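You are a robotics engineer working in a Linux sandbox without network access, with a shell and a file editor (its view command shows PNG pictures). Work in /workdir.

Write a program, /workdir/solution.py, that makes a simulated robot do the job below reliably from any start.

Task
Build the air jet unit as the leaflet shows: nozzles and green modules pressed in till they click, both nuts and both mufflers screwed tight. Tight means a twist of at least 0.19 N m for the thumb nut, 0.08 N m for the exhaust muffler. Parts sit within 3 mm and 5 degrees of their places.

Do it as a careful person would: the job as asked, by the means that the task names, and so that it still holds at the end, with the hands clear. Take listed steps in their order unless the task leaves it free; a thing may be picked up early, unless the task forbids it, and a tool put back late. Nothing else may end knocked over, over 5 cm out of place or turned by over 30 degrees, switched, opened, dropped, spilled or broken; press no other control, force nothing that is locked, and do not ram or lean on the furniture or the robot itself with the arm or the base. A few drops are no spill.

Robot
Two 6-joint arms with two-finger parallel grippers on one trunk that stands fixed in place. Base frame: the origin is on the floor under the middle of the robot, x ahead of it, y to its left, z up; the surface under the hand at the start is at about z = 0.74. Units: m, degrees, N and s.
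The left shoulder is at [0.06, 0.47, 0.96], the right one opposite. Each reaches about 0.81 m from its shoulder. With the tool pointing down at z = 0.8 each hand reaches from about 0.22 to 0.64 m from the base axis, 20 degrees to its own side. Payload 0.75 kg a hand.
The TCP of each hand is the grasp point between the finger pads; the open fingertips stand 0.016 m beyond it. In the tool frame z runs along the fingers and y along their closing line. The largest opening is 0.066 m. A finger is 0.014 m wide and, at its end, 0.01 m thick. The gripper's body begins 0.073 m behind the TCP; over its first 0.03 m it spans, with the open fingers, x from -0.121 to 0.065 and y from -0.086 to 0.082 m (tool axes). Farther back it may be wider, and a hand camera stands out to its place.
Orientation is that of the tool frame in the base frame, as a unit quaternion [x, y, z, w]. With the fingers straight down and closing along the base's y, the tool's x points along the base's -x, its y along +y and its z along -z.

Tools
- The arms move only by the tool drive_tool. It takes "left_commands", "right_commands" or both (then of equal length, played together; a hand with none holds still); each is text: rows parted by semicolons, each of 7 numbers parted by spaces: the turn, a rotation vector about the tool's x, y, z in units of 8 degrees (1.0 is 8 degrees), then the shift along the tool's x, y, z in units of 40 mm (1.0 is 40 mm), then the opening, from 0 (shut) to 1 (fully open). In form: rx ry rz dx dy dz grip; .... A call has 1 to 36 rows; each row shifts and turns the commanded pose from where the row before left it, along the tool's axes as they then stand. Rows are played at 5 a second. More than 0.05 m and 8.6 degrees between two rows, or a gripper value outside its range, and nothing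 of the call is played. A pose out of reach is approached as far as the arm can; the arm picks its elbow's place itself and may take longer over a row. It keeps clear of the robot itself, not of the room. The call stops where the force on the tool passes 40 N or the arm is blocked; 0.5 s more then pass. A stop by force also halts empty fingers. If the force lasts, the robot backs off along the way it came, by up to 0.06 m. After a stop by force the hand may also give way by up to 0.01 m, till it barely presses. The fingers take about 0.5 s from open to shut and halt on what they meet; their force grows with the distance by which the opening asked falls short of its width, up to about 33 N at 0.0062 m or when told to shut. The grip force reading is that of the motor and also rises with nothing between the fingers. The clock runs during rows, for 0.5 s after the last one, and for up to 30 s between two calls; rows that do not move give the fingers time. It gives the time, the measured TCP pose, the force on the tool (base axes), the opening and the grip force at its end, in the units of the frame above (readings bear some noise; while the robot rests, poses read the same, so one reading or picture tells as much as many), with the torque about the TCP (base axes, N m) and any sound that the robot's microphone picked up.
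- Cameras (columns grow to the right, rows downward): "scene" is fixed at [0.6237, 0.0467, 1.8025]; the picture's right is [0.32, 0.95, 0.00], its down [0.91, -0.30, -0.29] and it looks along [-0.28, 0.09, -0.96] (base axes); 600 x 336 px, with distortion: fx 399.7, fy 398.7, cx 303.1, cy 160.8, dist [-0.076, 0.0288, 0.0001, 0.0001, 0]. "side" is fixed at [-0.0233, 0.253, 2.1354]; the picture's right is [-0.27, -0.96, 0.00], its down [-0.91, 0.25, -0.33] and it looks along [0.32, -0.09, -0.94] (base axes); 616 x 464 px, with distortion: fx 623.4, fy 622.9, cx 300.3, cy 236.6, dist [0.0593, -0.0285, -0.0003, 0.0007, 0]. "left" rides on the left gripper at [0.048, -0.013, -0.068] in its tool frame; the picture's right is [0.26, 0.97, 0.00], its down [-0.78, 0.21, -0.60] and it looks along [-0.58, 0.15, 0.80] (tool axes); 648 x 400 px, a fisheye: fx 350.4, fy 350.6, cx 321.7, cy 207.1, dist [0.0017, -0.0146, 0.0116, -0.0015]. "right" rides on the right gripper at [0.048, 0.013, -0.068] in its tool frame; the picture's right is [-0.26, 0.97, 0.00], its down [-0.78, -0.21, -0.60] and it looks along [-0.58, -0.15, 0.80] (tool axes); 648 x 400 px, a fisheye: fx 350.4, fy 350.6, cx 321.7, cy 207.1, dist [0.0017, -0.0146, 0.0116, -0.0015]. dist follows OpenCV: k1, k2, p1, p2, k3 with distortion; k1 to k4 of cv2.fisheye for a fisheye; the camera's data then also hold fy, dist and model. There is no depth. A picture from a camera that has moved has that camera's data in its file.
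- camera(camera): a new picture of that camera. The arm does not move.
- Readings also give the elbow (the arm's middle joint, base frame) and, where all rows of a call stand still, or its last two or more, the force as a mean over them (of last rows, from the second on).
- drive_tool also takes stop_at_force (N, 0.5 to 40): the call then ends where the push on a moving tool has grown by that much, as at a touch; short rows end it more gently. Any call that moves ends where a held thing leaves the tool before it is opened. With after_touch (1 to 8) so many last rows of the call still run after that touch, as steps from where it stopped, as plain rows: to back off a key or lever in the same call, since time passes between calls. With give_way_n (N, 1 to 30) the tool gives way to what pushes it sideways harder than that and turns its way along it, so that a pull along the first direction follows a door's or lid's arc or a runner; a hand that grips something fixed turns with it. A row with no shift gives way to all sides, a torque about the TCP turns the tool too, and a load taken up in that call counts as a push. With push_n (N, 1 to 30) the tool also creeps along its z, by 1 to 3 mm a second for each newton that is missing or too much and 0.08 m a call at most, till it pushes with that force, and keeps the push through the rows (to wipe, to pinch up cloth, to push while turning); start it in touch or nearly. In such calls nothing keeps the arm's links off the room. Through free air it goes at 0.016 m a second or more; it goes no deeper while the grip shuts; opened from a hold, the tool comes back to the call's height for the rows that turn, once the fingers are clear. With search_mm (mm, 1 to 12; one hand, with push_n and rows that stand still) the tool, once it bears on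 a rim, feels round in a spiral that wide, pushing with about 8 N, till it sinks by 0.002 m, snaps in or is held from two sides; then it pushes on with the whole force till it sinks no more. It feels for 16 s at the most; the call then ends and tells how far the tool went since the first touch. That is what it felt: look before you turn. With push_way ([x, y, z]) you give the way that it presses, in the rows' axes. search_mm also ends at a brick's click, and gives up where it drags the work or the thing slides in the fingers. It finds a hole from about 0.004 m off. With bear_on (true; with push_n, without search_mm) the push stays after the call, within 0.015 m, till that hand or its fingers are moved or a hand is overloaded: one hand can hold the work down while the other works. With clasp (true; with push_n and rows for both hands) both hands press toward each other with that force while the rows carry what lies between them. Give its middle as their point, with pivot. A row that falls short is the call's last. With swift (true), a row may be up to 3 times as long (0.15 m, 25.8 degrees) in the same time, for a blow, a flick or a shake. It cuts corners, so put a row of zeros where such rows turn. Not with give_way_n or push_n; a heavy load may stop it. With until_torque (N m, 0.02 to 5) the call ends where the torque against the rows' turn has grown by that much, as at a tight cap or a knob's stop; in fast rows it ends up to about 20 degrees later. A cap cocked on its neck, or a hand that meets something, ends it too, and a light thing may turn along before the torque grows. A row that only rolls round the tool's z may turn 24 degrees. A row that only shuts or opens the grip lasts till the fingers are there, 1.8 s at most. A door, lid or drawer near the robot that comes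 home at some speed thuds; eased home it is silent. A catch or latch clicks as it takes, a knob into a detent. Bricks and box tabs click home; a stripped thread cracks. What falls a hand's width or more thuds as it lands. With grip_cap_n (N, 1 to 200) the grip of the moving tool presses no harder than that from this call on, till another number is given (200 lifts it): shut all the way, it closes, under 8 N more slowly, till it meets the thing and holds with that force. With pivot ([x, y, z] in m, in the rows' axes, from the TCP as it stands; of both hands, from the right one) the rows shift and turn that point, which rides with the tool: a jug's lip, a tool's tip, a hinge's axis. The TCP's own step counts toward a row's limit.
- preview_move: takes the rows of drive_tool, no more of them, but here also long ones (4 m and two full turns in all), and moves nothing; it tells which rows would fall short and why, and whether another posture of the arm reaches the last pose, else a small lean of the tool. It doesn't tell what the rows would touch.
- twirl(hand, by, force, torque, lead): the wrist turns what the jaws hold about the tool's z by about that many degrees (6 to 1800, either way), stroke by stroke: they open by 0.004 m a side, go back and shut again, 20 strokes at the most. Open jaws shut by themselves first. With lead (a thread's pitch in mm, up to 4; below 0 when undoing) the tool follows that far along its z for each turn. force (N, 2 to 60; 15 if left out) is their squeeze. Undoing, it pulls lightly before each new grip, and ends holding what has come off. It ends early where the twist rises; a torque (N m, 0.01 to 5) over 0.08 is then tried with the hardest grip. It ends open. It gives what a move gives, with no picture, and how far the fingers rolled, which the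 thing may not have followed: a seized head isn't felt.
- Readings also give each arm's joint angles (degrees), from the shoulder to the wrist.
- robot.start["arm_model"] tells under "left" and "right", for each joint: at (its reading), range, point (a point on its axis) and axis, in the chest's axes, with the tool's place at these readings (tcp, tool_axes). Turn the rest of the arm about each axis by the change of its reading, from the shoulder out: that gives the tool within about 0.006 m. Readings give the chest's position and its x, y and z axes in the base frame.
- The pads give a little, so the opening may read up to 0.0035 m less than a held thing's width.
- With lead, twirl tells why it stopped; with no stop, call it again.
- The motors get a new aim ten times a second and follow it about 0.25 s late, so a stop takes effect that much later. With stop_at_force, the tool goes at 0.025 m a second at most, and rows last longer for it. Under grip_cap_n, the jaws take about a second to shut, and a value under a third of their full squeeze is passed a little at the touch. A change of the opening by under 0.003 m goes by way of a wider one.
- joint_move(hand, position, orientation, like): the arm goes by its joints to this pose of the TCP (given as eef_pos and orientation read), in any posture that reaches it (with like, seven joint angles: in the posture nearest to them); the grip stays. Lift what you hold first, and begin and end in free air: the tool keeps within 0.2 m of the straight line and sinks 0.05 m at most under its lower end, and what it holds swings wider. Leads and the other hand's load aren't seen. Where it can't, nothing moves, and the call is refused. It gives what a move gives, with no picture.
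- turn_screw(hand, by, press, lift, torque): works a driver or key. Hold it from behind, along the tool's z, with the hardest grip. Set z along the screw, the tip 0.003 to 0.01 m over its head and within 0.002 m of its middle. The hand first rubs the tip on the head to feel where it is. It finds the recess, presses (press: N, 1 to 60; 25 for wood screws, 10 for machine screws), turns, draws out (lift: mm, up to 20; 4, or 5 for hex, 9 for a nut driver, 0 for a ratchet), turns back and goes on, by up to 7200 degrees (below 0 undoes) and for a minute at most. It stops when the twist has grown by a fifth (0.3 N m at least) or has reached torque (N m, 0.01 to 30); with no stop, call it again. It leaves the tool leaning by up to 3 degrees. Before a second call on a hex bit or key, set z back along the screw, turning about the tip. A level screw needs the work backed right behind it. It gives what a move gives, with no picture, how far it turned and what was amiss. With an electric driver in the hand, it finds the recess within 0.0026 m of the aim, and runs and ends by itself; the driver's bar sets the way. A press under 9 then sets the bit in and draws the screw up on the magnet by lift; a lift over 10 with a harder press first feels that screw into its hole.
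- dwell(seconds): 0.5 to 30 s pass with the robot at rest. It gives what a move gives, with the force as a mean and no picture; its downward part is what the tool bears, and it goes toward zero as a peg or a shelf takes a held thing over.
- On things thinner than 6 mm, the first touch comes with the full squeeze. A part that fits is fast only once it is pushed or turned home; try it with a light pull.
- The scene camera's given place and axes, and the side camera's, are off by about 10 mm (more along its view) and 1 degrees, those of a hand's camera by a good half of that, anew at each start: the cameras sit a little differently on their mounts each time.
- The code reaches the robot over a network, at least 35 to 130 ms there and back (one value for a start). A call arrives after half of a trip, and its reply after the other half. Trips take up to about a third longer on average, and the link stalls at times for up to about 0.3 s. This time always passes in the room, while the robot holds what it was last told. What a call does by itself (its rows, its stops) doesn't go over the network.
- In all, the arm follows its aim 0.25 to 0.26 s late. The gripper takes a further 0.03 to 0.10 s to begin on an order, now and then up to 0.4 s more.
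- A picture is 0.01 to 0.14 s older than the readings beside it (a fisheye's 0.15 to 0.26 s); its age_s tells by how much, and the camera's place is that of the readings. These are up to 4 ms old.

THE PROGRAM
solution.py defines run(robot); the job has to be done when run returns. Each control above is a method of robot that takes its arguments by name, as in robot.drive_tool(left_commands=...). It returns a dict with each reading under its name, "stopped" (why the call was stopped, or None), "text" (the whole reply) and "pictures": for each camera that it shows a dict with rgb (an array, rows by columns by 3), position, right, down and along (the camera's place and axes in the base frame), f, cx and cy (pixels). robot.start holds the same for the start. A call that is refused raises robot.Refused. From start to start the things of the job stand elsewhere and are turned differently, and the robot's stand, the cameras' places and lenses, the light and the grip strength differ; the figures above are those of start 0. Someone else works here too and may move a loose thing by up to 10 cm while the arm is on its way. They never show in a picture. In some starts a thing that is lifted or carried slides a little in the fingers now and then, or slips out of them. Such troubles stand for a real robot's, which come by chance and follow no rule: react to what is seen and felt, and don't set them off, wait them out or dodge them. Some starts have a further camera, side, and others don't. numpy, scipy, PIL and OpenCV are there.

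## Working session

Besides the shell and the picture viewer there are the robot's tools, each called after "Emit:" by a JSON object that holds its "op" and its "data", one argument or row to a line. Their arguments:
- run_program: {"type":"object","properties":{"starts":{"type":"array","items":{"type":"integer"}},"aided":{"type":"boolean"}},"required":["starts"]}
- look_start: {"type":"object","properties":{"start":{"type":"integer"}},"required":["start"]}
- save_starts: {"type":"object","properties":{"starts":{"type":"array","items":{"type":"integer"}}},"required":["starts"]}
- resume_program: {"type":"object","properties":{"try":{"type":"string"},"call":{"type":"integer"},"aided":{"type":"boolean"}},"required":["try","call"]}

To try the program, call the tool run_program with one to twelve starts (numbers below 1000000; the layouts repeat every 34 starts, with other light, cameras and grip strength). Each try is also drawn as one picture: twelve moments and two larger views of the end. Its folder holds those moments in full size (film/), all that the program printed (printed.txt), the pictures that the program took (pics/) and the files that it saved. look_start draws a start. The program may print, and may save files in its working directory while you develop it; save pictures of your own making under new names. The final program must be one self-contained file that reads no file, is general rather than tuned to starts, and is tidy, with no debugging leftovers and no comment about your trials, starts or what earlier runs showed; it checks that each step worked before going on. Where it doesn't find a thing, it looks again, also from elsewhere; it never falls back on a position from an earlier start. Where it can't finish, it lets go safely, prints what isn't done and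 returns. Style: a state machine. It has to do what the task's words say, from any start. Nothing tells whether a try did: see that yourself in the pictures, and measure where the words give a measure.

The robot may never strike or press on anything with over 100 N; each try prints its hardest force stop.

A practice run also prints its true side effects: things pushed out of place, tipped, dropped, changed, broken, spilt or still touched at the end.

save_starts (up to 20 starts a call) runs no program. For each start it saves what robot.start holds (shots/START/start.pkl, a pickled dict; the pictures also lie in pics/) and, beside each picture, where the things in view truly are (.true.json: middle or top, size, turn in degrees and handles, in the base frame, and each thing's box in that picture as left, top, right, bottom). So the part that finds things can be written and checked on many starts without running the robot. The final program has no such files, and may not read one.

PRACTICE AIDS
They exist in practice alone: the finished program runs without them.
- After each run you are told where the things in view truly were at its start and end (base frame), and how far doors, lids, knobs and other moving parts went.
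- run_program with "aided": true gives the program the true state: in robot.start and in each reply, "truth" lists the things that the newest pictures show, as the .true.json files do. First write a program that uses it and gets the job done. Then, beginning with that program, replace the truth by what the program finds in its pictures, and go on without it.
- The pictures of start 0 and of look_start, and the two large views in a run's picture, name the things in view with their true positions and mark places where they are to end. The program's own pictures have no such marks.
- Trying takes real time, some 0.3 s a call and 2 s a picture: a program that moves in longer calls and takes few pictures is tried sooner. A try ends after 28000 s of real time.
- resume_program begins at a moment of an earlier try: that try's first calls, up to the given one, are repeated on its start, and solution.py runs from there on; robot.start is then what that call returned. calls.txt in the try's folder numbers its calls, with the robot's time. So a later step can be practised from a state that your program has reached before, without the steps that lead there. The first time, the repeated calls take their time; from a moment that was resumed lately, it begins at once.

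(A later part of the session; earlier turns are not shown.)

```bash
cd /workdir/src && cat _dev.py a_geom.py b_vision.py c_kin.py
```

```text
import pickle, time
import numpy as np, cv2
DATA = []
np.set_printoptions(suppress=True, linewidth=200)
def log(*a):
    print(*[np.round(x, 2) if isinstance(x, (np.ndarray, float, np.floating)) else x for x in a], flush=True)
def extra(reply):
    return ' | '.join(l for l in reply['text'].split('\n') if l and not l.startswith(('left_', 'right_', 'chest', 't:', 'left joints', 'right joints', 'truth')))
COUNT = [0]
def overlay(picture, tag, scale=1.0):
    im = np.clip(picture.rgb[..., ::-1] * 255, 0, 255).astype(np.uint8)
    if scale != 1: im = cv2.resize(im, None, fx=scale, fy=scale, interpolation=cv2.INTER_CUBIC)
    im = np.ascontiguousarray(im)
    for pixels, good in picture.marks:
        for u, k in zip(pixels, good):
            cv2.circle(im, tuple(int(v) for v in ((u + .5) * scale - .5) * 16), 12, (0, 255, 0) if k else (255, 0, 255), -1, cv2.LINE_AA, 4)
    COUNT[0] += 1
    if tag: cv2.imwrite('o%03d_%s.jpg' % (COUNT[0], tag), im, [1, 90])
    return im
from _dev import *  # DEV
import math
from collections import namedtuple

import cv2
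import numpy as np
from scipy.spatial.transform import Rotation

MM = 1e-3
DEG = math.pi / 180
UP = np.array([0.0, 0.0, 1.0])


# ------------------------------------------------------------------ poses

def pose(at=(0, 0, 0), turn=None):
    """A 4 x 4 pose from a place and a rotation matrix."""
    T = np.eye(4)
    T[:3, 3] = at
    if turn is not None:
        T[:3, :3] = turn
    return T


def spin(vector):
    return cv2.Rodrigues(np.asarray(vector, float))[0]


def spin_vector(R):
    return Rotation.from_matrix(R[:3, :3]).as_rotvec()


def flat(x=0.0, y=0.0, z=0.0, yaw=0.0):
    return pose((x, y, z), spin(UP * yaw))


def inv(T):
    return pose(-T[:3, :3].T @ T[:3, 3], T[:3, :3].T)


def apply(T, points):
    return np.asarray(points, float) @ T[:3, :3].T + T[:3, 3]


def nudge(step):
    """The pose of a small step: three shifts, then a rotation vector."""
    return pose(step[:3], spin(step[3:]))


def step_of(T):
    return np.r_[T[:3, 3], spin_vector(T)]


def shifted(T, by):
    return pose(by) @ T


def yaw_of(T):
    return math.atan2(T[1, 0] - T[0, 1], T[0, 0] + T[1, 1])


def lean_of(T):
    return math.acos(np.clip(T[2, 2], -1, 1))


def wrap(angle, period=2 * math.pi):
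    return (angle + period / 2) % period - period / 2


def unit(v):
    return v / (np.linalg.norm(v, axis=-1, keepdims=True) + 1e-12)


def norm(v):
    return float(np.linalg.norm(v))


# ----------------------------------------------------------------- solids

class Solid:
    """A convex solid spanned between two polygons, with points along its edges."""

    def __init__(self, low, high, paint, traced=True):
        low, high = np.array(low, float), np.array(high, float)
        n = len(low)
        nxt = np.roll(np.arange(n), -1)
        self.paint, self.traced = paint, traced
        self.corners = np.vstack([low, high])
        self.middle = self.corners.mean(0)
        self.radius = np.linalg.norm(self.corners - self.middle, axis=1).max()
        caps = [np.cross(ring - ring.mean(0), ring[nxt] - ring.mean(0)).sum(0) for ring in (low, high)]
        normals = unit(1e6 * np.vstack([np.cross(high[nxt] - low, high - low[nxt]), caps]))
        on_face = np.vstack([(low + high + low[nxt] + high[nxt]) / 4, low.mean(0), high.mean(0)])
        normals *= np.sign(((on_face - self.middle) * normals).sum(1))[:, None]
        self.normals, self.offsets = normals, (on_face * normals).sum(1)
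        edges = []
        for i, j in enumerate(nxt):
            edges += [(low[i], low[j], i, n), (high[i], high[j], i, n + 1), (low[j], high[j], i, j)]
        points, ways, faces = [], [], []
        for a, b, face, other in edges:
            length = norm(b - a)
            if length > 0.2 * MM:
                count = math.ceil(length / (1.2 * MM))
                points += [a + (b - a) * (k + 0.5) / count for k in range(count)]
                ways += [(b - a) / length] * count
                faces += [(face, other)] * count
        self.points, self.ways, self.faces = np.array(points), np.array(ways), np.array(faces)

    def outline(self, eye):
        """Points of the silhouette seen from eye, with their tangents and outward directions."""
        facing = self.normals @ eye > self.offsets
        keep = facing[self.faces[:, 0]] != facing[self.faces[:, 1]]
        return self.points[keep], self.ways[keep], self.normals[self.faces[keep]].sum(1)

    def hit(self, eye, rays):
        """How far each ray runs till it enters the solid; inf where it misses."""
        depth = np.full(len(rays), np.inf)
        to = self.middle - eye
        near = np.flatnonzero(to @ to - (rays @ to) ** 2 < self.radius ** 2)
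        if len(near):
            slope = rays[near] @ self.normals.T
            t = (self.offsets - self.normals @ eye) / np.where(np.abs(slope) < 1e-12, 1e-12, slope)
            enter = np.where(slope < 0, t, -np.inf).max(1)
            leave = np.where(slope >= 0, t, np.inf).min(1)
            depth[near] = np.where((enter < leave) & (enter > 0), enter, np.inf)
        return depth

    def distance(self, points):
        """A lower bound of each point's distance from the solid, below zero inside."""
        return (points @ self.normals.T - self.offsets).max(1)


def box(x, y, z0, z1, size_x, size_y, paint, traced=True):
    """A box, given in millimetres."""
    ring = np.array([[-1, -1], [1, -1], [1, 1], [-1, 1]]) * [size_x / 2, size_y / 2] + [x, y]
    return Solid(np.c_[ring, [z0] * 4] * MM, np.c_[ring, [z1] * 4] * MM, paint, traced)


def rod(x, y, z0, z1, across, paint, top=None, traced=True):
    """An upright cylinder, or a cone where the top's diameter is given, in millimetres."""
    angles = np.arange(20) * math.pi / 10
    ring = np.c_[np.cos(angles), np.sin(angles)] * 0.504
    return Solid(np.c_[ring * across + [x, y], [z0] * 20] * MM,
                 np.c_[ring * (top or across) + [x, y], [z1] * 20] * MM, paint, traced)


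def dot(x, y, z, across, paint, traced=True):
    return rod(x, y, z, z + 0.05, across, paint, traced=traced)
from a_geom import *


# --------------------------------------------------------------- pictures

PAINTS = {name: np.array(rgb) for name, rgb in dict(
    grey=(0.60, 0.60, 0.60), dark=(0.20, 0.20, 0.20), white=(0.68, 0.68, 0.68),
    brass=(0.55, 0.42, 0.15), orange=(0.58, 0.28, 0.14), red=(0.66, 0.24, 0.22),
    green=(0.20, 0.50, 0.28), blue=(0.20, 0.34, 0.60), finger=(0.18, 0.18, 0.18)).items()}


def contrast(inside, outside):
    """Colour weights under which the step from one paint to the other measures 1."""
    step = PAINTS[inside] - PAINTS.get(outside, PAINTS[inside])
    hue = step - step.mean()
    if norm(step) < 0.2:
        return np.zeros(3)
    weights = hue + step.mean() * (0.1 if norm(hue) > 0.1 else 1.0)
    return weights / (weights @ step)


CONTRAST = np.array([[contrast(a, b) for b in [*PAINTS, None]] for a in PAINTS])
PAINT_INDEX = {name: k for k, name in enumerate([*PAINTS, None])}


class Picture:
    """One picture, balanced so that the table is a neutral grey, with its lens."""

    def __init__(self, shot):
        rgb = shot["rgb"].astype(np.float32)
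        few = rgb[::4, ::4].reshape(-1, 3)
        level = few.mean(1)
        plain = (np.ptp(few, axis=1) < 0.3 * level) & (level > 0.55 * np.percentile(level, 90)) & (level < 240)
        grey = np.median(few[plain] if plain.sum() > 50 else few, axis=0)
        self.rgb = rgb * (0.6 / np.maximum(grey, 20)).astype(np.float32)
        self.size = np.array(rgb.shape[1::-1])
        self.marks = []  # DEV
        self.focal = np.array([shot["f"], shot.get("fy", shot["f"])])
        self.centre = np.array([shot["cx"], shot["cy"]])
        self.fisheye = shot.get("model") == "fisheye"
        dist = np.r_[np.ravel(shot.get("dist", [])), np.zeros(5)]
        self.bend = dist[:4] if self.fisheye else np.r_[dist[:2], dist[4], 0]
        self.given = pose(shot["position"], np.c_[shot["right"], shot["down"], shot["along"]])
        self.given[:3, :3] = Rotation.from_matrix(self.given[:3, :3]).as_matrix()

    def stretch(self, r):
        s = np.minimum(r * r, 2.0)
        return 1 + s * (self.bend[0] + s * (self.bend[1] + s * (self.bend[2] + s * self.bend[3])))

    def project(self, points):
        """Pixels of points given in the camera's frame."""
        off = np.hypot(points[..., 0], points[..., 1]) + 1e-12
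        r = np.arctan2(off, points[..., 2]) if self.fisheye else off / np.maximum(points[..., 2], 1e-3)
        return points[..., :2] * (r * self.stretch(r) / off)[..., None] * self.focal + self.centre

    def rays(self, pixels):
        """Unit rays, in the camera's frame, through pixels."""
        q = (np.asarray(pixels, float) - self.centre) / self.focal
        seen = np.linalg.norm(q, axis=-1) + 1e-12
        r = seen
        for _ in range(4):
            r = seen / self.stretch(r)
        angle = r if self.fisheye else np.arctan(r)
        return np.concatenate([q * (np.sin(angle) / seen)[..., None], np.cos(angle)[..., None]], -1)

    def inside(self, pixels, margin=3):
        return ((pixels >= margin) & (pixels <= self.size - 1 - margin)).all(-1)

    def sample(self, pixels):
        """Colours at an array of pixels with two leading dimensions."""
        return cv2.remap(self.rgb, pixels.astype(np.float32), None, cv2.INTER_LINEAR, borderMode=cv2.BORDER_REPLICATE)

    def slopes(self, blur):
        """Colour gradients at that blur, scaled so that a clean step of 1 measures about 1."""
        soft = cv2.GaussianBlur(self.rgb, (0, 0), blur)
        gain = 2.5 * math.hypot(blur, 1.2) / 8
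        return np.dstack([cv2.Sobel(soft, -1, 1, 0), cv2.Sobel(soft, -1, 0, 1)]) * gain


Body = namedtuple("Body", "solids at")
Fit = namedtuple("Fit", "step spread score count")


def first_hits(bodies, eye, rays):
    """For each ray the depth and the paint of what it meets first, the table by default."""
    depth = np.full(len(rays), np.inf)
    paint = np.full(len(rays), PAINT_INDEX["grey"])
    for solids, at in bodies:
        local_eye, local_rays = apply(inv(at), eye), rays @ at[:3, :3]
        for solid in solids:
            d = solid.hit(local_eye, local_rays)
            nearer = d < depth
            depth[nearer], paint[nearer] = d[nearer], PAINT_INDEX[solid.paint]
    return depth, paint


class Outline:
    """The colour edges that some bodies should show in a picture, once moved by a step about a pivot."""

    def __init__(self, picture, camera, bodies, others, pivot, step, gap=3.0):
        self.picture, self.pivot = picture, inv(camera) @ pivot
        move = pivot @ nudge(step) @ inv(pivot)
        bodies = [Body(solids, move @ at) for solids, at in bodies]
        eye = camera[:3, 3]
        found = [(np.zeros((0, 3)),) * 3 + (np.zeros(0, int),)]
        for solids, at in bodies:
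            local_eye = apply(inv(at), eye)
            for solid in solids:
                if solid.traced:
                    p, way, out = solid.outline(local_eye)
                    found.append((apply(at, p), way @ at[:3, :3].T, out @ at[:3, :3].T,
                                  np.full(len(p), PAINT_INDEX[solid.paint])))
        points, ways, outs, paints = (np.concatenate(part) for part in zip(*found))
        pixels, ahead, outside = (picture.project(apply(inv(camera), points + d * 1e-4)) for d in (0, ways, outs))
        normals = unit(ahead - pixels)[:, ::-1] * [1, -1]
        normals *= np.sign(((outside - pixels) * normals).sum(1))[:, None]
        keep = np.flatnonzero(picture.inside(pixels, 4))
        cell = (np.floor(pixels[keep] / gap) @ [1, 1000] * 10 + paints[keep]) * 2 + (normals[keep] @ [0.6, 0.8] > 0)
        keep = keep[np.unique(cell, return_index=True)[1]]
        points, pixels, normals, paints = points[keep], pixels[keep], normals[keep], paints[keep]
        probes = np.vstack([pixels - normals * 1.2, pixels + normals * 0.5, pixels + normals * 2.5])
        depth, paint = first_hits([*bodies, *others], eye, picture.rays(probes) @ camera[:3, :3].T)
        depth, paint = depth.reshape(3, -1), paint.reshape(3, -1)
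        far = np.linalg.norm(points - eye, axis=1)
        weights = CONTRAST[paints, paint[1]]
        keep = ((paint[0] == paints) & (paint[1] == paint[2]) & (depth.min(0) > far - 12 * MM)
                & (depth[1] > far - 1.5 * MM) & weights.any(1))
        self.points = apply(inv(move @ pivot), points[keep])
        self.normals, self.weights = normals[keep], weights[keep]

    def pixels(self, step):
        return self.picture.project(apply(self.pivot @ nudge(step), self.points))

    def linear(self, step):
        """The pixels after a step, and their derivatives by that step."""
        at = [self.pixels(step + d) for d in np.vstack([np.zeros(6), np.eye(6) * 1e-5])]
        return at[0], np.stack([(a - at[0]) * 1e5 for a in at[1:]], -1)

    def scan(self, step, spread):
        """The best step on a grid of those shifts along x and y and turns about z that the spread allows."""
        some = slice(None, None, max(1, len(self.points) // 160))
        probe = (self.normals[some, :, None] * self.weights[some, None, :]).reshape(-1, 6).astype(np.float32)
        slope = np.abs(self.linear(step)[1][some])
        sigma = np.sqrt(np.diag(spread))
        reach, turn = 2.5 * sigma[:2].max(), 2.5 * sigma[5]
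        per_metre = np.median(slope[:, :, :2].max((1, 2)))
        per_radian = np.percentile(slope[:, :, 5].max(1), 80)
        if max(reach * per_metre, turn * per_radian) < 6:
            return step
        blur = max(1.5, reach * per_metre / 16)
        slopes = self.picture.slopes(blur)
        shifts = np.linspace(-reach, reach, 2 * math.ceil(reach * per_metre / blur / 1.3) + 1)
        turns = np.linspace(-turn, turn, 2 * min(10, int(turn * per_radian / blur / 2 + 0.5)) + 1)
        grid = np.stack(np.meshgrid(shifts, shifts, [0.0]), -1).reshape(-1, 3)
        best = (-np.inf, step)
        for yaw in turns - turns.mean():
            turned = step + [0, 0, 0, 0, 0, yaw]
            pixels = self.picture.project(apply(self.pivot, apply(nudge(turned), self.points[some]) + grid[:, None]))
            u, v = np.moveaxis(np.clip(np.rint(pixels), 0, self.picture.size - 1).astype(int), -1, 0)
            strength = -np.einsum("hnk,nk->hn", slopes[v, u], probe) * self.picture.inside(pixels)
            score = np.clip(strength, -0.2, 0.6).mean(1)
            score -= 0.004 * (((grid / sigma[:3]) ** 2).sum(1) + (yaw / sigma[5]) ** 2)
            k = score.argmax()
            if score[k] > best[0]:
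                best = (score[k], turned + np.r_[grid[k], 0, 0, 0])
        return best[1]

    def edges(self, step, reach):
        """Along each normal: how far off the likeliest edge lies, how strong it is, and how a step moves it."""
        pixels, slope = self.linear(step)
        run = np.arange(-reach - 2.0, reach + 2.01, 0.5)
        line = pixels[:, None] + self.normals[:, None] * run[:, None]
        side = (self.normals[:, ::-1] * [1, -1])[:, None]
        colours = sum(self.picture.sample(line + side * k) for k in (-1, 0, 1)) / 3
        level = np.einsum("nsk,nk->ns", colours, self.weights)
        drop = (level[:, :-6] + level[:, 1:-5] - level[:, 5:-1] - level[:, 6:]) * 0.7
        run = run[3:-3]
        mid = drop[:, 1:-1]
        peaks = np.where((mid >= drop[:, :-2]) & (mid > drop[:, 2:]), mid, 0)
        k = (np.minimum(peaks, 1.0) * np.exp(-0.5 * (run[1:-1] / reach) ** 2)).argmax(1)
        rows = np.arange(len(k))
        before, peak, after = drop[rows, k], drop[rows, k + 1], drop[rows, k + 2]
        fine = np.clip(0.5 * (after - before) / np.maximum(2 * peak - before - after, 1e-6), -1, 1)
        strength = peaks[rows, k] * self.picture.inside(pixels)
        return run[k + 1] + 0.5 * fine, strength, np.einsum("nk,nkj->nj", self.normals, slope)


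def match(picture, camera, bodies, others, pivot, spread, start=np.zeros(6), search=True):
    """The step about the pivot that lays the bodies best on the picture; spread is its covariance beforehand."""
    step, prior = np.array(start, float), np.linalg.inv(spread)
    traced_at = None
    for reach in (0, 8, 5, 3, 2.5) if search else (5, 3, 2.5):
        if traced_at is None or np.abs(outline.pixels(step) - outline.pixels(traced_at)).max() > 6:
            outline, traced_at = Outline(picture, camera, bodies, others, pivot, step), step
        if len(outline.points) < 8:
            return Fit(step, spread, 0.0, 0)
        if not reach:
            step = outline.scan(step, spread)
            continue
        offset, strength, slope = outline.edges(step, reach)
        trust = np.clip((strength - 0.12) / 0.4, 0, 1)
        change = np.zeros(6)
        for scale in (1.0, 0.6, 0.4, 0.3, 0.3):
            weight = trust / (1 + ((offset - slope @ change) / (scale * reach)) ** 2) ** 2 / 2
            known = slope.T @ (slope * weight[:, None]) + prior
            change = np.linalg.solve(known, slope.T @ (weight * offset) - prior @ step)
        step = step + change
    good = (np.abs(offset - slope @ change) < 1.3) & (strength > 0.2)
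    picture.marks.append((outline.pixels(step), good))  # DEV
    return Fit(step, np.linalg.inv(known), float(good.mean()), int(good.sum()))


def spread_of(shift, turn):
    """A step's covariance from its likely shifts (mm) and turns (degrees), one or three of each."""
    return np.diag(np.r_[np.broadcast_to(shift, 3) * MM, np.broadcast_to(turn, 3) * DEG] ** 2)
from b_vision import *


# ------------------------------------------------------------- kinematics

SIDES = {"left": 1, "right": -1}
UPPER_ARM = np.array([0.0595, 0.0, 0.3])
FOREARM, WRIST_TO_TCP = 0.3, 0.1997
LONGEST = 0.601
TOOL_DOWN = np.diag([-1.0, 1.0, -1.0])
FLANGE = np.array([[0.0, 0.0, 1.0], [0.0, 1.0, 0.0], [-1.0, 0.0, 0.0]])


def about(axis, angle):
    return spin(np.eye(3)[axis] * angle)


def forward(shoulder, q):
    """The tool's pose for six joint angles, each counted right-handed along the arm."""
    R = about(2, q[0]) @ about(1, q[1])
    elbow = shoulder + R @ UPPER_ARM
    R = R @ about(1, q[2])
    wrist = elbow + R[:, 0] * FOREARM
    R = R @ about(0, q[3]) @ about(1, q[4]) @ about(0, q[5]) @ FLANGE
    return pose(wrist + R[:, 2] * WRIST_TO_TCP, R)


def wrist_of(T):
    return T[..., :3, 3] - T[..., :3, 2] * WRIST_TO_TCP


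def span_of(shoulder, T):
    """The wrist's distance from the shoulder."""
    return np.linalg.norm(wrist_of(T) - shoulder, axis=-1)


def inverse(shoulder, T):
    """The elbow-up joint angles for a tool pose, or for an array of them."""
    x, y, z = np.moveaxis(wrist_of(T) - shoulder, -1, 0)
    span, upper, crank = span_of(shoulder, T), norm(UPPER_ARM), math.atan2(UPPER_ARM[2], UPPER_ARM[0])
    lift = np.arccos(np.clip((upper ** 2 + span ** 2 - FOREARM ** 2) / (2 * upper * span), -1, 1))
    bend = np.arccos(np.clip((span ** 2 - upper ** 2 - FOREARM ** 2) / (2 * upper * FOREARM), -1, 1))
    q0, q1, q2 = np.arctan2(y, x), crank - lift - np.arctan2(z, np.hypot(x, y)), bend - crank
    c, s, level, down = np.cos(q0), np.sin(q0), np.cos(q1 + q2), np.sin(q1 + q2)
    forearm = np.stack([c * level, s * level, -down, -s, c, 0 * c, c * down, s * down, level], -1)
    W = forearm.reshape(*c.shape, 3, 3) @ T[..., :3, :3] @ FLANGE.T
    return np.stack([q0, q1, q2, np.arctan2(W[..., 1, 0], -W[..., 2, 0]), np.arccos(np.clip(W[..., 0, 0], -1, 1)),
                     np.arctan2(W[..., 0, 1], W[..., 0, 2])], -1)


def within_reach(shoulder, T):
    """The pose, drawn toward the shoulder as far as it has to be."""
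    out = wrist_of(T) - shoulder
    spare = math.sqrt(max(LONGEST ** 2 - out[2] ** 2, 0.01)) - norm(out[:2])
    return shifted(T, unit(out * [1, 1, 0]) * min(spare, 0))


def lean_and_roll(shoulder, T):
    """A tool's attitude in the arm's plane: its lean from straight down, and its roll."""
    out = T[:3, 3] - shoulder
    R = about(2, -math.atan2(out[1], out[0])) @ T[:3, :3] @ TOOL_DOWN
    lean = unit(np.cross(UP, R[:, 2])) * lean_of(R)
    return np.r_[lean[:2], yaw_of(spin(-lean) @ R)]


def glide(shoulder, a, b, share):
    """A pose on the straight way from a to b that turns the wrist clear of its end stop."""
    at = a[:3, 3] + (b[:3, 3] - a[:3, 3]) * share
    x, y, roll = lean_and_roll(shoulder, a) * (1 - share) + lean_and_roll(shoulder, b) * share
    out = at - shoulder
    return pose(at, about(2, math.atan2(out[1], out[0])) @ spin([x, y, 0]) @ about(2, roll) @ TOOL_DOWN)


def row(step, grip):
    return " ".join("%.5f" % v for v in [*step[3:] / (8 * DEG), *step[:3] / 0.04, grip])
```

```bash
cd /workdir/src && cat d_hand.py e_parts.py f_world.py
```

```text
from c_kin import *


# ---------------------------------------------------------------- the hand

FULL_OPENING = 0.066
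TIP_X, TIP_Z = 4.0, 16.0


def finger_slice(z, width, side, grow=0.0):
    """A finger's cross-section at a height z (mm) in the tool's frame."""
    back = TIP_Z - z
    x, half = TIP_X - 0.091 * back, 5.0 + 0.268 * back + grow
    inner = width / MM / 2 + 0.098 * back - grow
    outer = inner + 1.65 + 0.348 * back + 2 * grow
    rim = half + 0.018 * back
    return np.array([[x + half, inner, z], [x - half, inner, z], [x - rim, outer, z], [x + rim, outer, z]]) * [MM, side * MM, MM]


def finger_tips(width):
    """The fingers' ends, whose outline tells where the camera sits."""
    tips = [Solid(finger_slice(TIP_Z, width, side), finger_slice(-20, width, side), "finger") for side in (-1, 1)]
    for tip in tips:
        real = tip.faces.max(1) < 5
        tip.points, tip.ways, tip.faces = tip.points[real], tip.ways[real], tip.faces[real]
    return tips


def finger_shades(width):
    """The fingers and their roots, a little oversize: what they may hide from the camera."""
    shades = []
    for side in (-1, 1):
        shades.append(Solid(finger_slice(TIP_Z + 0.5, width, side, 0.3), finger_slice(-60, width, side, 1.0), None))
        shades.append(box(-2, side * (width / MM / 2 + 28), -70, -27, 40, 36, None))
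    return shades


def nominal_mount(side):
    along, right = unit(np.array([-0.5767, 0.153 * side, 0.8025])), np.array([0.256 * side, 0.9667, 0])
    right = unit(right - along * (right @ along))
    return pose((0.0477, -0.0126 * side, -0.0681), np.c_[right, np.cross(along, right), along])


def find_mount(mount, shots):
    """The camera's pose on the hand, from pictures of the fingers at several openings."""
    spread, pivot = spread_of(5, 0.3), pose(mount[:3, 3])
    prior = np.linalg.inv(spread)
    views = [(picture, mount, [Body(finger_tips(width), np.eye(4))], (), pivot) for picture, width in shots]
    guesses = [match(*view, spread, start=[0, 0, z, 0, 0, 0]) for view in views[:3] for z in (-0.008, 0, 0.008)]
    step = max(guesses, key=lambda fit: fit.score * fit.count).step
    for reach in (14, 9, 6, 4, 3, 2.5, 2.5):
        offset, strength, slope = (np.concatenate(part) for part in
                                   zip(*(Outline(*view, step).edges(step, reach) for view in views)))
        weight = np.clip((strength - 0.12) / 0.4, 0, 1) / (1 + (offset / (0.5 * reach)) ** 2) ** 2
        step = step + np.linalg.solve(prior + slope.T @ (slope * weight[:, None]), slope.T @ (weight * offset) - prior @ step)
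    return inv(pivot @ nudge(step) @ inv(pivot)) @ mount, float(np.mean((np.abs(offset) < 1) & (strength > 0.2)))
from d_hand import *


# -------------------------------------------------------------- the parts

TABLE = 0.74
PITCHES = (-63, -21, 21, 63)

# A part's frame lies in the middle of its foot; lengths are in millimetres, angles in degrees.
#   turns: after this turn it looks the same (0 if it is round)
#   tips:  how high on it the fingertips reach
#   holds: where it can be gripped: x, y, the tool's turn, the width there, a price
#   rim:   how far above its seat it first meets the manifold
#   entry: how far above its seat it rests once it is in the mouth
#   twist: the torque that counts as tight (N m)
Kind = namedtuple("Kind", "name solids turns tips holds rim entry fastening twist", defaults=[None] * 6)

NOZZLE = Kind("nozzle", [rod(0, 0, 0, 10, 8, "orange"), rod(0, 0, 10, 26, 14, "orange"),
                         rod(0, 0, 26, 39, 14, "orange", top=6.2), dot(0, 0, 39, 2.6, "dark")],
              0, 14, [(0, 0, 0, 14, 0)], 10, 0, "click")
VALVE = Kind("valve", [box(0, 12, 0, 23.2, 23.9, 36, "blue"), box(0, -18, 0, 31.5, 23.4, 24, "dark"),
                       dot(0, -18.3, 33, 6.2, "red")],
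             360, 8, [(0, 8, 90, 24, 0), (0, 8, -90, 24, 0), (0, 0, 0, 60, 1.5), (0, 0, 180, 60, 1.5)], 6, 0, "rest")
BAR = Kind("bar", [box(0, 0, 0, 10, 236, 18, "red"), dot(-105, 0, 10, 7.3, "dark"), dot(105, 0, 10, 7.3, "dark")],
           180, 2, [(x, 0, 0, 18, (x / 40) ** 2) for x in (0, -30, 30, -60, 60)], 22, 0, "rest")
NUT = Kind("nut", [rod(0, 0, 0, 6, 14, "brass"), rod(0, 0, 6, 16, 26, "brass"), dot(0, 0, 16, 7, "dark")],
           0, 5, [(0, 0, 0, 26, 0)], 12, 6.4, "thread", 0.19)
MODULE = Kind("module", [box(0, 0, 0, 8, 12, 20, None, traced=False), box(0, 0, 8, 35.3, 19.1, 27.2, "green"),
                         dot(0, 0, 36, 3.6, "brass")],
              180, 17, [(0, 0, 90, 20, 0), (0, 0, 0, 28, 0)], 8, 0, "click")
MUFFLER = Kind("muffler", [rod(0, 0, 0, 7, 9.6, None, traced=False), rod(0, 0, 7, 11.6, 17.8, "dark"),
                           rod(0, 0, 11.6, 37, 17, "white")],
               0, 17, [(0, 0, 0, 17, 0)], 7, 3.3, "thread", 0.08)

MANIFOLD = Kind("manifold", [
    box(0, 0, 0, 22, 270, 150, "grey", traced=False), box(0, -53, 22, 30.1, 163.8, 33.9, "dark"),
    *(rod(x, 62, 22, 31.2, 14.5, "brass") for x in PITCHES), *(rod(x, 62, 31.2, 32.8, 13.7, "dark") for x in PITCHES),
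    *(rod(x, -45, 22, 29.3, 17.6, "brass") for x in (-116, 116)), *(dot(x, -45, 29.3, 10, "dark") for x in (-116, 116)),
    *(rod(x, 18, 22, 67, 6, None, traced=False) for x in (-105, 105))], 360)
TRAY = Kind("tray", [box(-5, 0, 0, 14, 150, 180, "grey", traced=False)], 360)


def spot(x, y, z, yaw=0):
    return flat(x * MM, y * MM, z * MM, yaw * DEG)


# Where the parts stand in the tray, and where they are to end on the manifold, in the leaflet's order.
TRAY_SEATS = [*((NOZZLE, spot(0, y, 4)) for y in (-69, -23, 23, 69)),
              *((MODULE, spot(-55, y, 6, 90)) for y in (-69, -23, 23, 69)),
              *((MUFFLER, spot(50, y, 7)) for y in (-46, 46))]
UNIT_SEATS = [*((NOZZLE, spot(x, 62, 23)) for x in PITCHES), *((VALVE, spot(x, 6, 21.5)) for x in PITCHES),
              (BAR, spot(0, 18, 45)), *((NUT, spot(x, 18, 55)) for x in (-105, 105)),
              *((MODULE, spot(x, -53, 22)) for x in PITCHES), *((MUFFLER, spot(x, -45, 22.3)) for x in (-116, 116))]
# Flat corners of the manifold where a small part can stand while it changes hands.
UNIT_LEDGES = [spot(x, y, 22) for x in (-118, -100, 100, 118) for y in (56, -15)]
from e_parts import *


# ------------------------------------------------------ what is known of the bench

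Rider = namedtuple("Rider", "kind at")
WANDER = 0.12 * DEG


class Belief:
    """A Kalman filter over the arms' joint errors and the places of the things."""

    def __init__(self):
        self.mean, self.spread = np.zeros(0), np.zeros((0, 0))

    def add(self, mean, sigma):
        index = np.arange(len(mean)) + len(self.mean)
        self.mean = np.r_[self.mean, mean]
        self.spread = np.pad(self.spread, (0, len(mean)))
        self.loosen(index, sigma)
        return index

    def loosen(self, index, sigma):
        self.spread[index, index] += np.square(sigma)

    def fade(self, index, keep, sigma):
        """Lets some states forget all but a share of what they were."""
        self.mean[index] *= keep
        self.spread[index] *= keep
        self.spread[:, index] *= keep
        self.loosen(index, sigma * math.sqrt(1 - keep ** 2))

    def forecast(self, measure, index, noise):
        """For a step that is a function of the states at index: its covariance, and the filter's gain."""
        slope = np.zeros((6, len(self.mean)))
        for k in index:
            changed = self.mean.copy()
            changed[k] += 1e-5
            slope[:, k] = measure(changed) * 1e5
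        spread = slope @ self.spread @ slope.T + noise
        return spread, self.spread @ slope.T @ np.linalg.inv(spread)

    def learn(self, spread, gain, fit):
        self.mean = self.mean + gain @ fit.step
        self.spread = self.spread - gain @ (spread - fit.spread) @ gain.T
        self.spread = (self.spread + self.spread.T) / 2


class Thing:
    """Something that rests on the table, with the parts that ride on it."""

    def __init__(self, belief, kind, at, shift, turn, riders=()):
        self.belief, self.kind, self.riders = belief, kind, list(riders)
        self.rest = pose((0, 0, at[2, 3]), at[:3, :3])
        self.index = belief.add([at[0, 3], at[1, 3], 0], [shift, shift, turn])

    def at(self, mean=None):
        x, y, yaw = (self.belief.mean if mean is None else mean)[self.index]
        return flat(x, y, 0, yaw) @ self.rest

    def bodies(self):
        at = self.at()
        return [Body(self.kind.solids, at)] + [Body(rider.kind.solids, at @ rider.at) for rider in self.riders]

    def loosen(self, shift, turn):
        self.belief.loosen(self.index, [shift, shift, turn])
```

```bash
cd /workdir/src && cat g_arm.py h_sight.py
```

```text
from f_world import *


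# ---------------------------------------------------------------- an arm

JOINT_ERROR = np.array([2.0, 1.5, 1.5, 2.5, 3.0, 3.0]) * DEG
STILL = np.zeros(6)


def lag(joints, way):
    """How far each joint's command must lead it, against weight and friction, to move it that way."""
    out = (about(1, joints[1]) @ (UPPER_ARM + about(1, joints[2])[:, 0] * FOREARM))[0] - 0.45
    sag = np.array([0.0, -1.03 - 2.74 * out, -0.5, 0.0, -0.05, 0.0])
    friction = np.array([0.27, 0.70 + 1.32 * out, 0.47, 0.19, 0.15, 0.3])
    return (sag + friction * way) * DEG


class Arm:
    """One arm, driven by true poses: it allows for the joints' errors and for their friction."""

    def __init__(self, robot, belief, name):
        self.robot, self.belief, self.name, self.side = robot, belief, name, SIDES[name]
        start = robot.start
        self.shoulder = np.array(start["chest position"]) + np.array([0.06, 0.47 * self.side, 0]) @ start["chest axes"]
        self.errors = belief.add(STILL, JOINT_ERROR)
        self.wander = belief.add(STILL, [WANDER] * 6)
        self.joints, self.load, self.grip = None, None, 1.0
        self.note(start)
        self.forget_aim()
        self.mount = nominal_mount(self.side)
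        self.given_mount = inv(self.read) @ Picture(start["pictures"][name]).given

    def note(self, reply):
        """Takes in the readings of a reply."""
        self.reply = reply
        self.read = pose(reply[self.name + "_eef_pos"], Rotation.from_quat(reply[self.name + "_orientation"]).as_matrix())
        self.width = reply[self.name + "_width"]
        self.force = np.array(reply[self.name + "_contact_force"])
        joints = inverse(self.shoulder, self.read)
        if self.joints is not None:
            self.belief.fade(self.wander, math.exp(-0.05 - norm(joints - self.joints) / (15 * DEG)), WANDER)
        self.joints = joints
        return reply

    def offsets(self, mean=None):
        mean = self.belief.mean if mean is None else mean
        return mean[self.errors] + mean[self.wander]

    def tool(self, mean=None):
        """Where the tool truly is."""
        return forward(self.shoulder, self.joints + self.offsets(mean))

    def camera(self, mean=None):
        return self.tool(mean) @ self.mount

    def shoot(self):
        picture = Picture(self.robot.camera(camera=self.name)["pictures"][self.name])
        self.joints = inverse(self.shoulder, picture.given @ inv(self.given_mount))
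        return picture

    def drive(self, steps, **options):
        """Plays steps of the commanded pose at the present opening; False if they were cut short."""
        for k in range(0, len(steps), 36):
            rows = ";".join(row(step, self.grip) for step in steps[k:k + 36])
            reply = self.note(self.robot.drive_tool(**{self.name + "_commands": rows}, **options))
            for step in steps[k:k + 36]:
                self.aim = self.aim @ nudge(step)
            if reply["stopped"] or "out of reach" in reply["text"] or "push_n" in options:
                log(self.name, "STOP", extra(reply))  # DEV
                self.forget_aim()
                return False
        return True

    def forget_aim(self):
        """After a stop the robot holds the pose that it has got to."""
        self.aim, self.unsure = forward(self.shoulder, self.joints + lag(self.joints, 0)), 1.0

    def play(self, course, ways, rest=0, free=True, **options):
        """Drives the joints along a course of angles, each led by what it needs to move its way."""
        aim, steps = self.aim, []
        for joints, way in zip(course, ways):
            end = forward(self.shoulder, joints + lag(joints, way))
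            step = step_of(inv(aim) @ end)
            if norm(step[:3]) > 0.049 or norm(step[3:]) > 8.5 * DEG:
                steps.append(step / 2)
                step = step_of(inv(aim @ nudge(step / 2)) @ end)
            aim = end
            steps.append(step)
        if not self.drive(steps + [STILL] * rest, **options):
            return False
        if free:
            short = (course[-1] - self.joints) * (np.abs(ways[-1]) == 1)
            gain = 0.45 + 0.45 * self.unsure
            self.aim = forward(self.shoulder, inverse(self.shoulder, self.aim) - gain * short)
            self.unsure *= 0.5
            DATA.append((self.name, len(course), ways[-1], short))  # DEV
        return True

    def go(self, *targets, stride=0.035, **options):
        """Moves the tool in straight lines through true poses."""
        offsets, start, course = self.offsets(), self.tool(), [self.joints]
        for target in targets:
            turn = np.abs(inverse(self.shoulder, target) - inverse(self.shoulder, start))
            count = max(1, math.ceil(norm((target - start)[:3, 3]) / stride),
                        math.ceil(max(norm(spin_vector(inv(start) @ target)), abs(turn[5]) - abs(turn[0])) / (7.5 * DEG)))
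            course += [inverse(self.shoulder, glide(self.shoulder, start, target, (k + 1) / count)) - offsets
                       for k in range(count)]
            start = target
        ways, way = [], np.zeros(6)
        for move in np.diff(course, axis=0):
            way = np.where(np.abs(move) > 0.05 * DEG, np.sign(move), way)
            ways.append(way)
        return self.play(course, ways[:1] + ways, **options)

    def miss(self, target, point=(0, 0, 0)):
        """How far a point of the tool, and the tool's attitude, are from a target, in the base frame."""
        tool = self.tool()
        return np.r_[apply(target, point) - apply(tool, point), spin_vector(target @ inv(tool))]

    def settle(self, target, point=(0, 0, 0), within=(0.6, 1.2, 0.7), tries=10):
        """Creeps to a true pose till it misses by less than so many mm sideways, mm upward and degrees of roll.

        The stiff big joints go first; the last millimetres are left to the wrist.
        """
        for k in range(tries + 1):
            miss = self.miss(target, point)
            short = inverse(self.shoulder, target) - self.offsets() - self.joints
            wrist_miss = wrist_of(target) - wrist_of(self.tool())
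            coarse = norm(wrist_miss[:2]) > 3 * MM or abs(miss[2]) > within[1] * MM
            if not coarse and norm(miss[:2]) < within[0] * MM and abs(miss[5]) < within[2] * DEG:
                log("   settled", k, miss[:3] / MM, miss[3:] / DEG)  # DEV
                return True
            if k == tries:
                log("   unsettled", miss[:3] / MM, miss[3:] / DEG)  # DEV
                return False
            if coarse:
                way = np.where(np.abs(short) > 0.08 * DEG, np.sign(short), 0)
            else:
                tool, joints = self.tool(), self.joints + self.offsets()
                turned = [forward(self.shoulder, joints + np.eye(6)[j] * 1e-5) for j in (3, 4, 5)]
                slope = np.array([[*(apply(T, point) - apply(tool, point))[:2], spin_vector(T @ inv(tool))[2]] for T in turned])
                short = np.r_[0, 0, 0, np.linalg.solve(slope.T * 1e5, miss[[0, 1, 5]])]
                way = np.r_[0, 0.6, 0, np.where(np.abs(short[3:]) > 0.05 * DEG, np.sign(short[3:]), 0)]
            if not self.play([self.joints + short], [way]):
                return False

    def open_to(self, width, rest=0, **options):
        self.grip = float(np.clip(width / FULL_OPENING, 0, 1))
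        self.drive([STILL] * (1 + rest), **options)

    def shades(self):
        """The bodies on this hand that hide others from its camera."""
        tool = self.tool()
        return [Body(finger_shades(self.width), tool)] + ([Body(self.load.kind.solids, tool @ self.load.at)] if self.load else [])
from g_arm import *


# ------------------------------------------------------------------ seeing

Load = namedtuple("Load", "kind at spread")


def observe(arm, picture, thing, others=(), least=0.4):
    """Lays a thing on a hand camera's picture, and learns from the fit if it is good."""
    camera, at = arm.camera(), thing.at()
    pivot = pose(at[:3, 3] * [1, 1, 0] + UP * (TABLE + 0.02))

    def measure(mean):
        return step_of(inv(pivot) @ camera @ inv(arm.camera(mean)) @ thing.at(mean) @ inv(at) @ pivot)

    spread, gain = arm.belief.forecast(measure, [*arm.errors, *arm.wander, *thing.index], spread_of(0.2, 0.15))
    fit = match(picture, camera, thing.bodies(), [*arm.shades(), *others], pivot, spread)
    log("   obs", arm.name, thing.kind.name, fit.score, fit.count, fit.step[:3] / MM, fit.step[3:] / DEG)  # DEV
    if fit.score >= least and fit.count >= 25:
        arm.belief.learn(spread, gain, fit)
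        return True
    return False


def observe_load(arm, picture, others=()):
    """Lays the held part on a hand camera's picture, and corrects its place in the fingers."""
    kind, at, spread = arm.load
    tool = arm.tool()
    fit = match(picture, tool @ arm.mount, [Body(kind.solids, tool @ at)],
                [Body(finger_shades(arm.width), tool), *others], tool, spread)
    log("   load", kind.name, fit.score, fit.count, fit.step[:3] / MM, fit.step[3:] / DEG, np.sqrt(np.diag(fit.spread)) / np.repeat([MM, DEG], 3))  # DEV
    if fit.score >= 0.55 and fit.count >= 15:
        arm.load = Load(kind, nudge(fit.step) @ at, spread)
        return True
    return False
```

```bash
cd /workdir/src && cat i_find.py j_plan.py
```

```text
from h_sight import *


# ------------------------------------------------------- finding things afresh

CELL = 2 * MM
BENCH_LOW, BENCH_HIGH = np.array([0.10, -0.50]), np.array([0.90, 0.85])
BENCH_SHAPE = tuple(np.rint((BENCH_HIGH - BENCH_LOW) / CELL).astype(int))
HUES = dict(red=(0, 11), orange=(21, 10), brass=(39, 11), green=(138, 25), blue=(-139, 25))


def bench_points(z):
    """The middles of the bench map's cells at that height."""
    cells = np.moveaxis(np.indices(BENCH_SHAPE), 0, -1)
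    return np.dstack([BENCH_LOW + cells * CELL, np.full(BENCH_SHAPE, z)])


def cell_of(points):
    """Flat indices into a bench map."""
    i, j = (np.clip(((points[..., k] - BENCH_LOW[k]) / CELL + 0.5).astype(np.int32), 0, BENCH_SHAPE[k] - 1) for k in (0, 1))
    return i * BENCH_SHAPE[1] + j


def disc(radius):
    size = 2 * round(radius / CELL) + 1
    return cv2.getStructuringElement(cv2.MORPH_ELLIPSE, (size, size))


def ramp(value, low, high):
    return np.clip((value - low) / (high - low), 0, 1)


class TopView:
    """A picture laid flat on a level plane, with how much each cell looks like each paint."""

    def __init__(self, picture, camera, z, shades=()):
        points = bench_points(z)
        local = apply(inv(camera), points)
        pixels = picture.project(local)
        self.seen = picture.inside(pixels, 1) & (camera[2, 3] - z > 0.5 * np.linalg.norm(local, axis=-1)) & (local[..., 2] > 0)
        if shades:
            self.seen[self.seen] = np.isinf(first_hits(shades, camera[:3, 3], unit(points[self.seen] - camera[:3, 3]))[0])
        self.rgb = picture.sample(pixels)
        red, green, blue = np.moveaxis(self.rgb, -1, 0)
        a, b = red - (green + blue) / 2, (green - blue) * 0.866
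        self.level = self.rgb.max(-1)
        self.hue, self.colourful = np.arctan2(b, a) / DEG, ramp(np.hypot(a, b) / (self.level + 0.05), 0.17, 0.32)

    def looks(self, paint):
        if paint in HUES:
            hue, width = HUES[paint]
            return self.colourful * np.exp(-(wrap(self.hue - hue, 360) / width) ** 4)
        around = cv2.medianBlur(np.clip(self.level * 200, 1, 255).astype(np.uint8), 45) / 200
        ratio = self.level / around
        return (ramp(ratio, 0.85, 0.6) if paint == "dark" else ramp(ratio, 1.02, 1.15)) * (1 - self.colourful)


def probes_of(bodies):
    """For each paint that shows from above: points just inside its patches, and points around them."""
    corners = np.vstack([apply(at, solid.corners) for solids, at in bodies for solid in solids])
    low, high = corners.min(0) - 0.014, corners.max(0) + 0.014
    grid = np.stack(np.meshgrid(*(np.arange(low[k], high[k], MM) for k in (0, 1)), [0.0]), -1)[:, :, 0]
    eye = UP * 50
    depth, paints = first_hits(bodies, eye, unit(grid.reshape(-1, 3) - eye))
    probes, heights = {}, []
    for paint in [*HUES, "dark", "white"]:
        patch = (paints == PAINT_INDEX[paint]).reshape(grid.shape[:2]).astype(np.uint8)
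        inside, outside = (cv2.distanceTransform(mask, cv2.DIST_L2, 3) for mask in (patch, 1 - patch))
        inner, outer = (inside > 2.5) & (inside < 7), (outside > 7) & (outside < 11)
        if inner.sum() > 30:
            chance = np.random.default_rng(0)
            probes[paint] = (math.sqrt(inner.sum()), chance.permutation(grid[inner])[:48], chance.permutation(grid[outer])[:48])
            heights.append(eye[2] - depth[inner.ravel()])
    return probes, float(np.concatenate(heights).mean())


def sightings(picture, camera, bodies, turns, shades=(), least=0.45):
    """Where in a picture these bodies may lie, shifted and turned on the table: (score, pose), the best first."""
    probes, z = probes_of(bodies)
    view = TopView(picture, camera, z - 3 * MM, shades)
    seen = view.seen.ravel()
    looks = {paint: (view.looks(paint) * view.seen).ravel() for paint in probes}
    key = max(probes, key=lambda paint: probes[paint][0] * (1 if paint in HUES else 0.7))
    seeds = np.zeros(BENCH_SHAPE, bool)
    seeds[::2, ::2] = looks[key].reshape(BENCH_SHAPE)[::2, ::2] > 0.6
    seeds = bench_points(0)[seeds]
    inner = probes[key][1]
    anchor = inner[np.linalg.norm(inner - inner.mean(0), axis=1).argmin()]
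    size = np.linalg.norm(inner - anchor, axis=1).max()
    found = []
    for yaw in np.arange(0, max(turns, 1), 5 if size > 0.05 else 15) * DEG:
        turn = flat(yaw=yaw)
        at = seeds - apply(turn, anchor)
        at = at[looks[key][cell_of(at[:, None] + apply(turn, inner[:10]))].mean(1) > 0.35]
        score, shown = 0, 0
        for paint, (weight, *rings) in probes.items():
            cells = [cell_of(at[:, None] + apply(turn, ring)) for ring in rings]
            inside, outside = (looks[paint][c].sum(1) / np.maximum(seen[c].sum(1), 8) for c in cells)
            share = seen[cells[0]].mean(1) * weight / sum(p[0] for p in probes.values())
            score, shown = score + share * (inside - outside), shown + share
        score = score / np.sqrt(np.maximum(shown, 0.1))
        found += [(score[k], flat(*at[k, :2], 0, yaw)) for k in np.flatnonzero(score > least)]
    best = []
    for score, at in sorted(found, key=lambda pair: -pair[0]):
        if all(norm((at - other)[:3, 3]) > max(size, 0.02) for _, other in best):
            best.append((float(score), at))
    return best
from i_find import *


# --------------------------------------------------------------- planning

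TILTS = (0, 6, 12, 18, 24, 30, 36, 42)
PICK_PLAY, DROP_PLAY = 14, 8
MARGINS = ((0, np.inf), (2, 8.0), (4, 1.0), (8, 0.3), (14, 0.1))
HOP = 1.0

Grasp = namedtuple("Grasp", "at across price")


def grasp_at(kind, hold, tilt):
    """The tool's pose in a part's frame, leaning about the closing line so as to reach farther."""
    x, y, yaw, across, price = hold
    lowest = 8 * math.cos(tilt) + 7 * abs(math.sin(tilt))
    at = spot(x, y, kind.tips + lowest, yaw) @ pose(turn=TOOL_DOWN @ about(1, -tilt)) @ spot(0, 0, -8)
    return Grasp(at, across, price)


def grasps_of(kind):
    return [grasp_at(kind, hold, tilt * DEG) for hold in kind.holds for tilt in TILTS]


def twins_of(kind):
    """The turns after which a part fits as before."""
    return np.array([spot(0, 0, 0, yaw) for yaw in range(0, 360, kind.turns or 15)])


def tilt_of(tool):
    return math.pi - lean_of(tool)


def lattice(x, y, z, step):
    x, y = (np.linspace(*ends, math.ceil((ends[1] - ends[0]) / step) + 1) for ends in (x, y))
    return np.stack(np.meshgrid(x, y, [z]), -1).reshape(-1, 3)


BODY_FACE = np.vstack([lattice((-45, 45), (-86, 86), -70, 18), lattice((-121, -60), (-40, 40), -70, 18),
                       lattice((55, 68), (-30, 30), -62, 15)]) * MM
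BODY_RIM = np.array([(x, side * y, z) for x, y in ((-121, 40), (-45, 86), (45, 86), (68, 30))
                     for side in (-1, 1) for z in (-73, -103)]) * MM


def hand_points(opening):
    """Points on the fingers' skin and on the gripper's underside, for an opening in mm."""
    points = []
    for back in (0, 8, 16, 24, 34, 46, 60):
        half, thick = max(7, 5 + 0.29 * back), max(10, 2 + 0.45 * back)
        ring = lattice((-half, half), (opening / 2, opening / 2 + thick), TIP_Z - back, 14)
        points += [ring, ring * [1, -1, 1]]
    return np.vstack([np.vstack(points) * MM, BODY_FACE])


def spread_out(poses, points):
    """Each of the points in each of the poses."""
    poses = poses.astype(np.float32)
    return (poses[:, :3, :3] @ points.T.astype(np.float32) + poses[:, :3, 3:]).transpose(0, 2, 1)


class Room:
    """What stands in the hands' way: the known things as a map of heights, and the edge of the bare bench."""

    def __init__(self, bodies, airspace):
        self.airspace = airspace.ravel()
        top = np.full(BENCH_SHAPE, TABLE, np.float32)
        for corners in sorted((apply(at, s.corners) for solids, at in bodies for s in solids), key=lambda c: c[:, 2].max()):
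            hull = cv2.convexHull(((corners[:, :2] - BENCH_LOW)[:, ::-1] / CELL * 16).astype(np.int32))
            cv2.fillConvexPoly(top, hull, float(corners[:, 2].max() + MM), shift=4)
        self.tops = [(cv2.dilate(top, disc(margin * MM)).ravel(), price) for margin, price in MARGINS]
        self.ceiling = top.max()

    def crowding(self, poses, points):
        """The price of bringing these points so near the known things, for each pose."""
        spread = spread_out(poses, points)
        which, low = np.nonzero(spread[..., 2] < self.ceiling)
        spread = spread[which, low]
        cells, price = cell_of(spread), np.zeros(len(poses))
        for top, dearness in self.tops:
            price[np.unique(which[top[cells] > spread[:, 2]])] += dearness
        return price

    def overhang(self, poses):
        """How far the gripper stands out beyond the bare bench; the leaflet behind it leans away."""
        rim = spread_out(poses, BODY_RIM)
        rim[..., 0] -= 0.25 * (rim[..., 2] - TABLE)
        return -self.airspace[cell_of(rim)].min(1)

    def price(self, arm, poses, opening):
        """How awkward each of these tool poses is for an arm; inf where it can't be taken."""
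        span = span_of(arm.shoulder, poses)
        price = np.full(len(poses), np.inf)
        near = np.flatnonzero(span < 0.597)
        q = np.abs(inverse(arm.shoulder, poses[near]) - arm.offsets()) / DEG
        able = (q[:, 2] < 84) & (q[:, 3] < 70) & (q[:, 4] > 14) & (q[:, 4] < 120) & (q[:, 5] < 166)
        near, q = near[able], q[able]
        rim = spread_out(poses[near], BODY_RIM)
        price[near] = (0.5 * ramp(span[near], 0.58, 0.597) ** 2 + 0.1 * (q[:, 5] / 180) ** 2 + 0.3 * ramp(q[:, 4], 30, 14)
                       + self.crowding(poses[near], hand_points(opening))
                       + (np.maximum(self.overhang(poses[near]) + 0.02, 0) / 0.03) ** 2
                       + 3 * ramp(rim[..., 0].min(1), 0.22, 0.17))
        return price


class Route:
    """The cheapest way for a part into its seat: directly, or set down and taken anew on the way."""

    def __init__(self, arms, room, kind, seat, stands):
        self.arms, self.room, self.kind, self.seat = arms, room, kind, seat
        self.grasps, self.twins = grasps_of(kind), twins_of(kind)
        yaws = np.array([spot(0, 0, 0, yaw) for yaw in range(0, kind.turns or 1, 15)])
        stands = (stands[:, None] @ yaws).reshape(-1, 4, 4)
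        self.stands = stands[room.crowding(stands, self.footprint()) < 0.35]
        self.direct = {arm: np.array([self.seating(arm, grasp).min() for grasp in self.grasps]) for arm in arms}
        self.onward, self.from_stand = self.direct, None

    def footprint(self):
        corners = np.vstack([solid.corners for solid in self.kind.solids]) / MM
        return lattice(*zip(corners.min(0)[:2] - 2, corners.max(0)[:2] + 2), 2.5, 8) * MM

    def prices(self, arm, places, grasp, play):
        """The price of a grasp on a part at each of these places, for each of its twins."""
        poses = (places[:, None] @ (self.twins @ grasp.at)).reshape(-1, 4, 4)
        price = self.room.price(arm, poses, min(grasp.across + play, FULL_OPENING / MM)).reshape(len(places), -1)
        return price + grasp.price + 0.25 * (tilt_of(grasp.at) / (30 * DEG)) ** 2

    def seating(self, arm, grasp):
        """Seating wants an upright hand, and rather the one that knows the manifold."""
        return (self.prices(arm, self.seat[None], grasp, DROP_PLAY)[0] + 2 * grasp.price
                + (tilt_of(grasp.at) / (18 * DEG)) ** 2 + (0.7 if arm is not self.arms[0] else 0))

    def allow_stands(self):
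        """Works out what it costs to go on from each stand, and so with each grasp."""
        at_stand = {arm: np.array([self.prices(arm, self.stands, grasp, PICK_PLAY).min(1) for grasp in self.grasps])
                    for arm in self.arms}
        for _ in range(2):
            self.from_stand = HOP + np.min([(at_stand[arm] + self.onward[arm][:, None]).min(0) for arm in self.arms], axis=0)
            self.onward = {arm: np.minimum(self.direct[arm], (at_stand[arm] + self.from_stand).min(1)) for arm in self.arms}

    def pick(self, place):
        """The best way to take the part from a place: price, arm, grasp, and the twin turn that it is taken by."""
        taking = {arm: np.array([self.prices(arm, place[None], grasp, PICK_PLAY)[0] for grasp in self.grasps])
                  for arm in self.arms}

        def best():
            totals = [(taking[arm] + self.onward[arm][:, None], arm) for arm in self.arms]
            total, arm = min(totals, key=lambda pair: pair[0].min())
            k, twin = np.unravel_index(total.argmin(), total.shape)
            return total.min(), arm, self.grasps[k], self.twins[twin]

        if best()[0] > HOP and self.from_stand is None and len(self.stands):
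            self.allow_stands()
        return best()

    def drop(self, arm, grasp):
        """Where to bring the part with the grasp that it is held by: price, place, and whether that is its seat."""
        price = self.seating(arm, grasp)
        choice = (price.min(), self.seat @ self.twins[price.argmin()], True)
        if choice[0] > HOP and len(self.stands):
            if self.from_stand is None:
                self.allow_stands()
            price = self.prices(arm, self.stands, grasp, DROP_PLAY) + self.from_stand[:, None]
            k, twin = np.unravel_index(price.argmin(), price.shape)
            if price.min() < choice[0]:
                choice = (price.min(), self.stands[k] @ self.twins[twin], False)
        return choice
```

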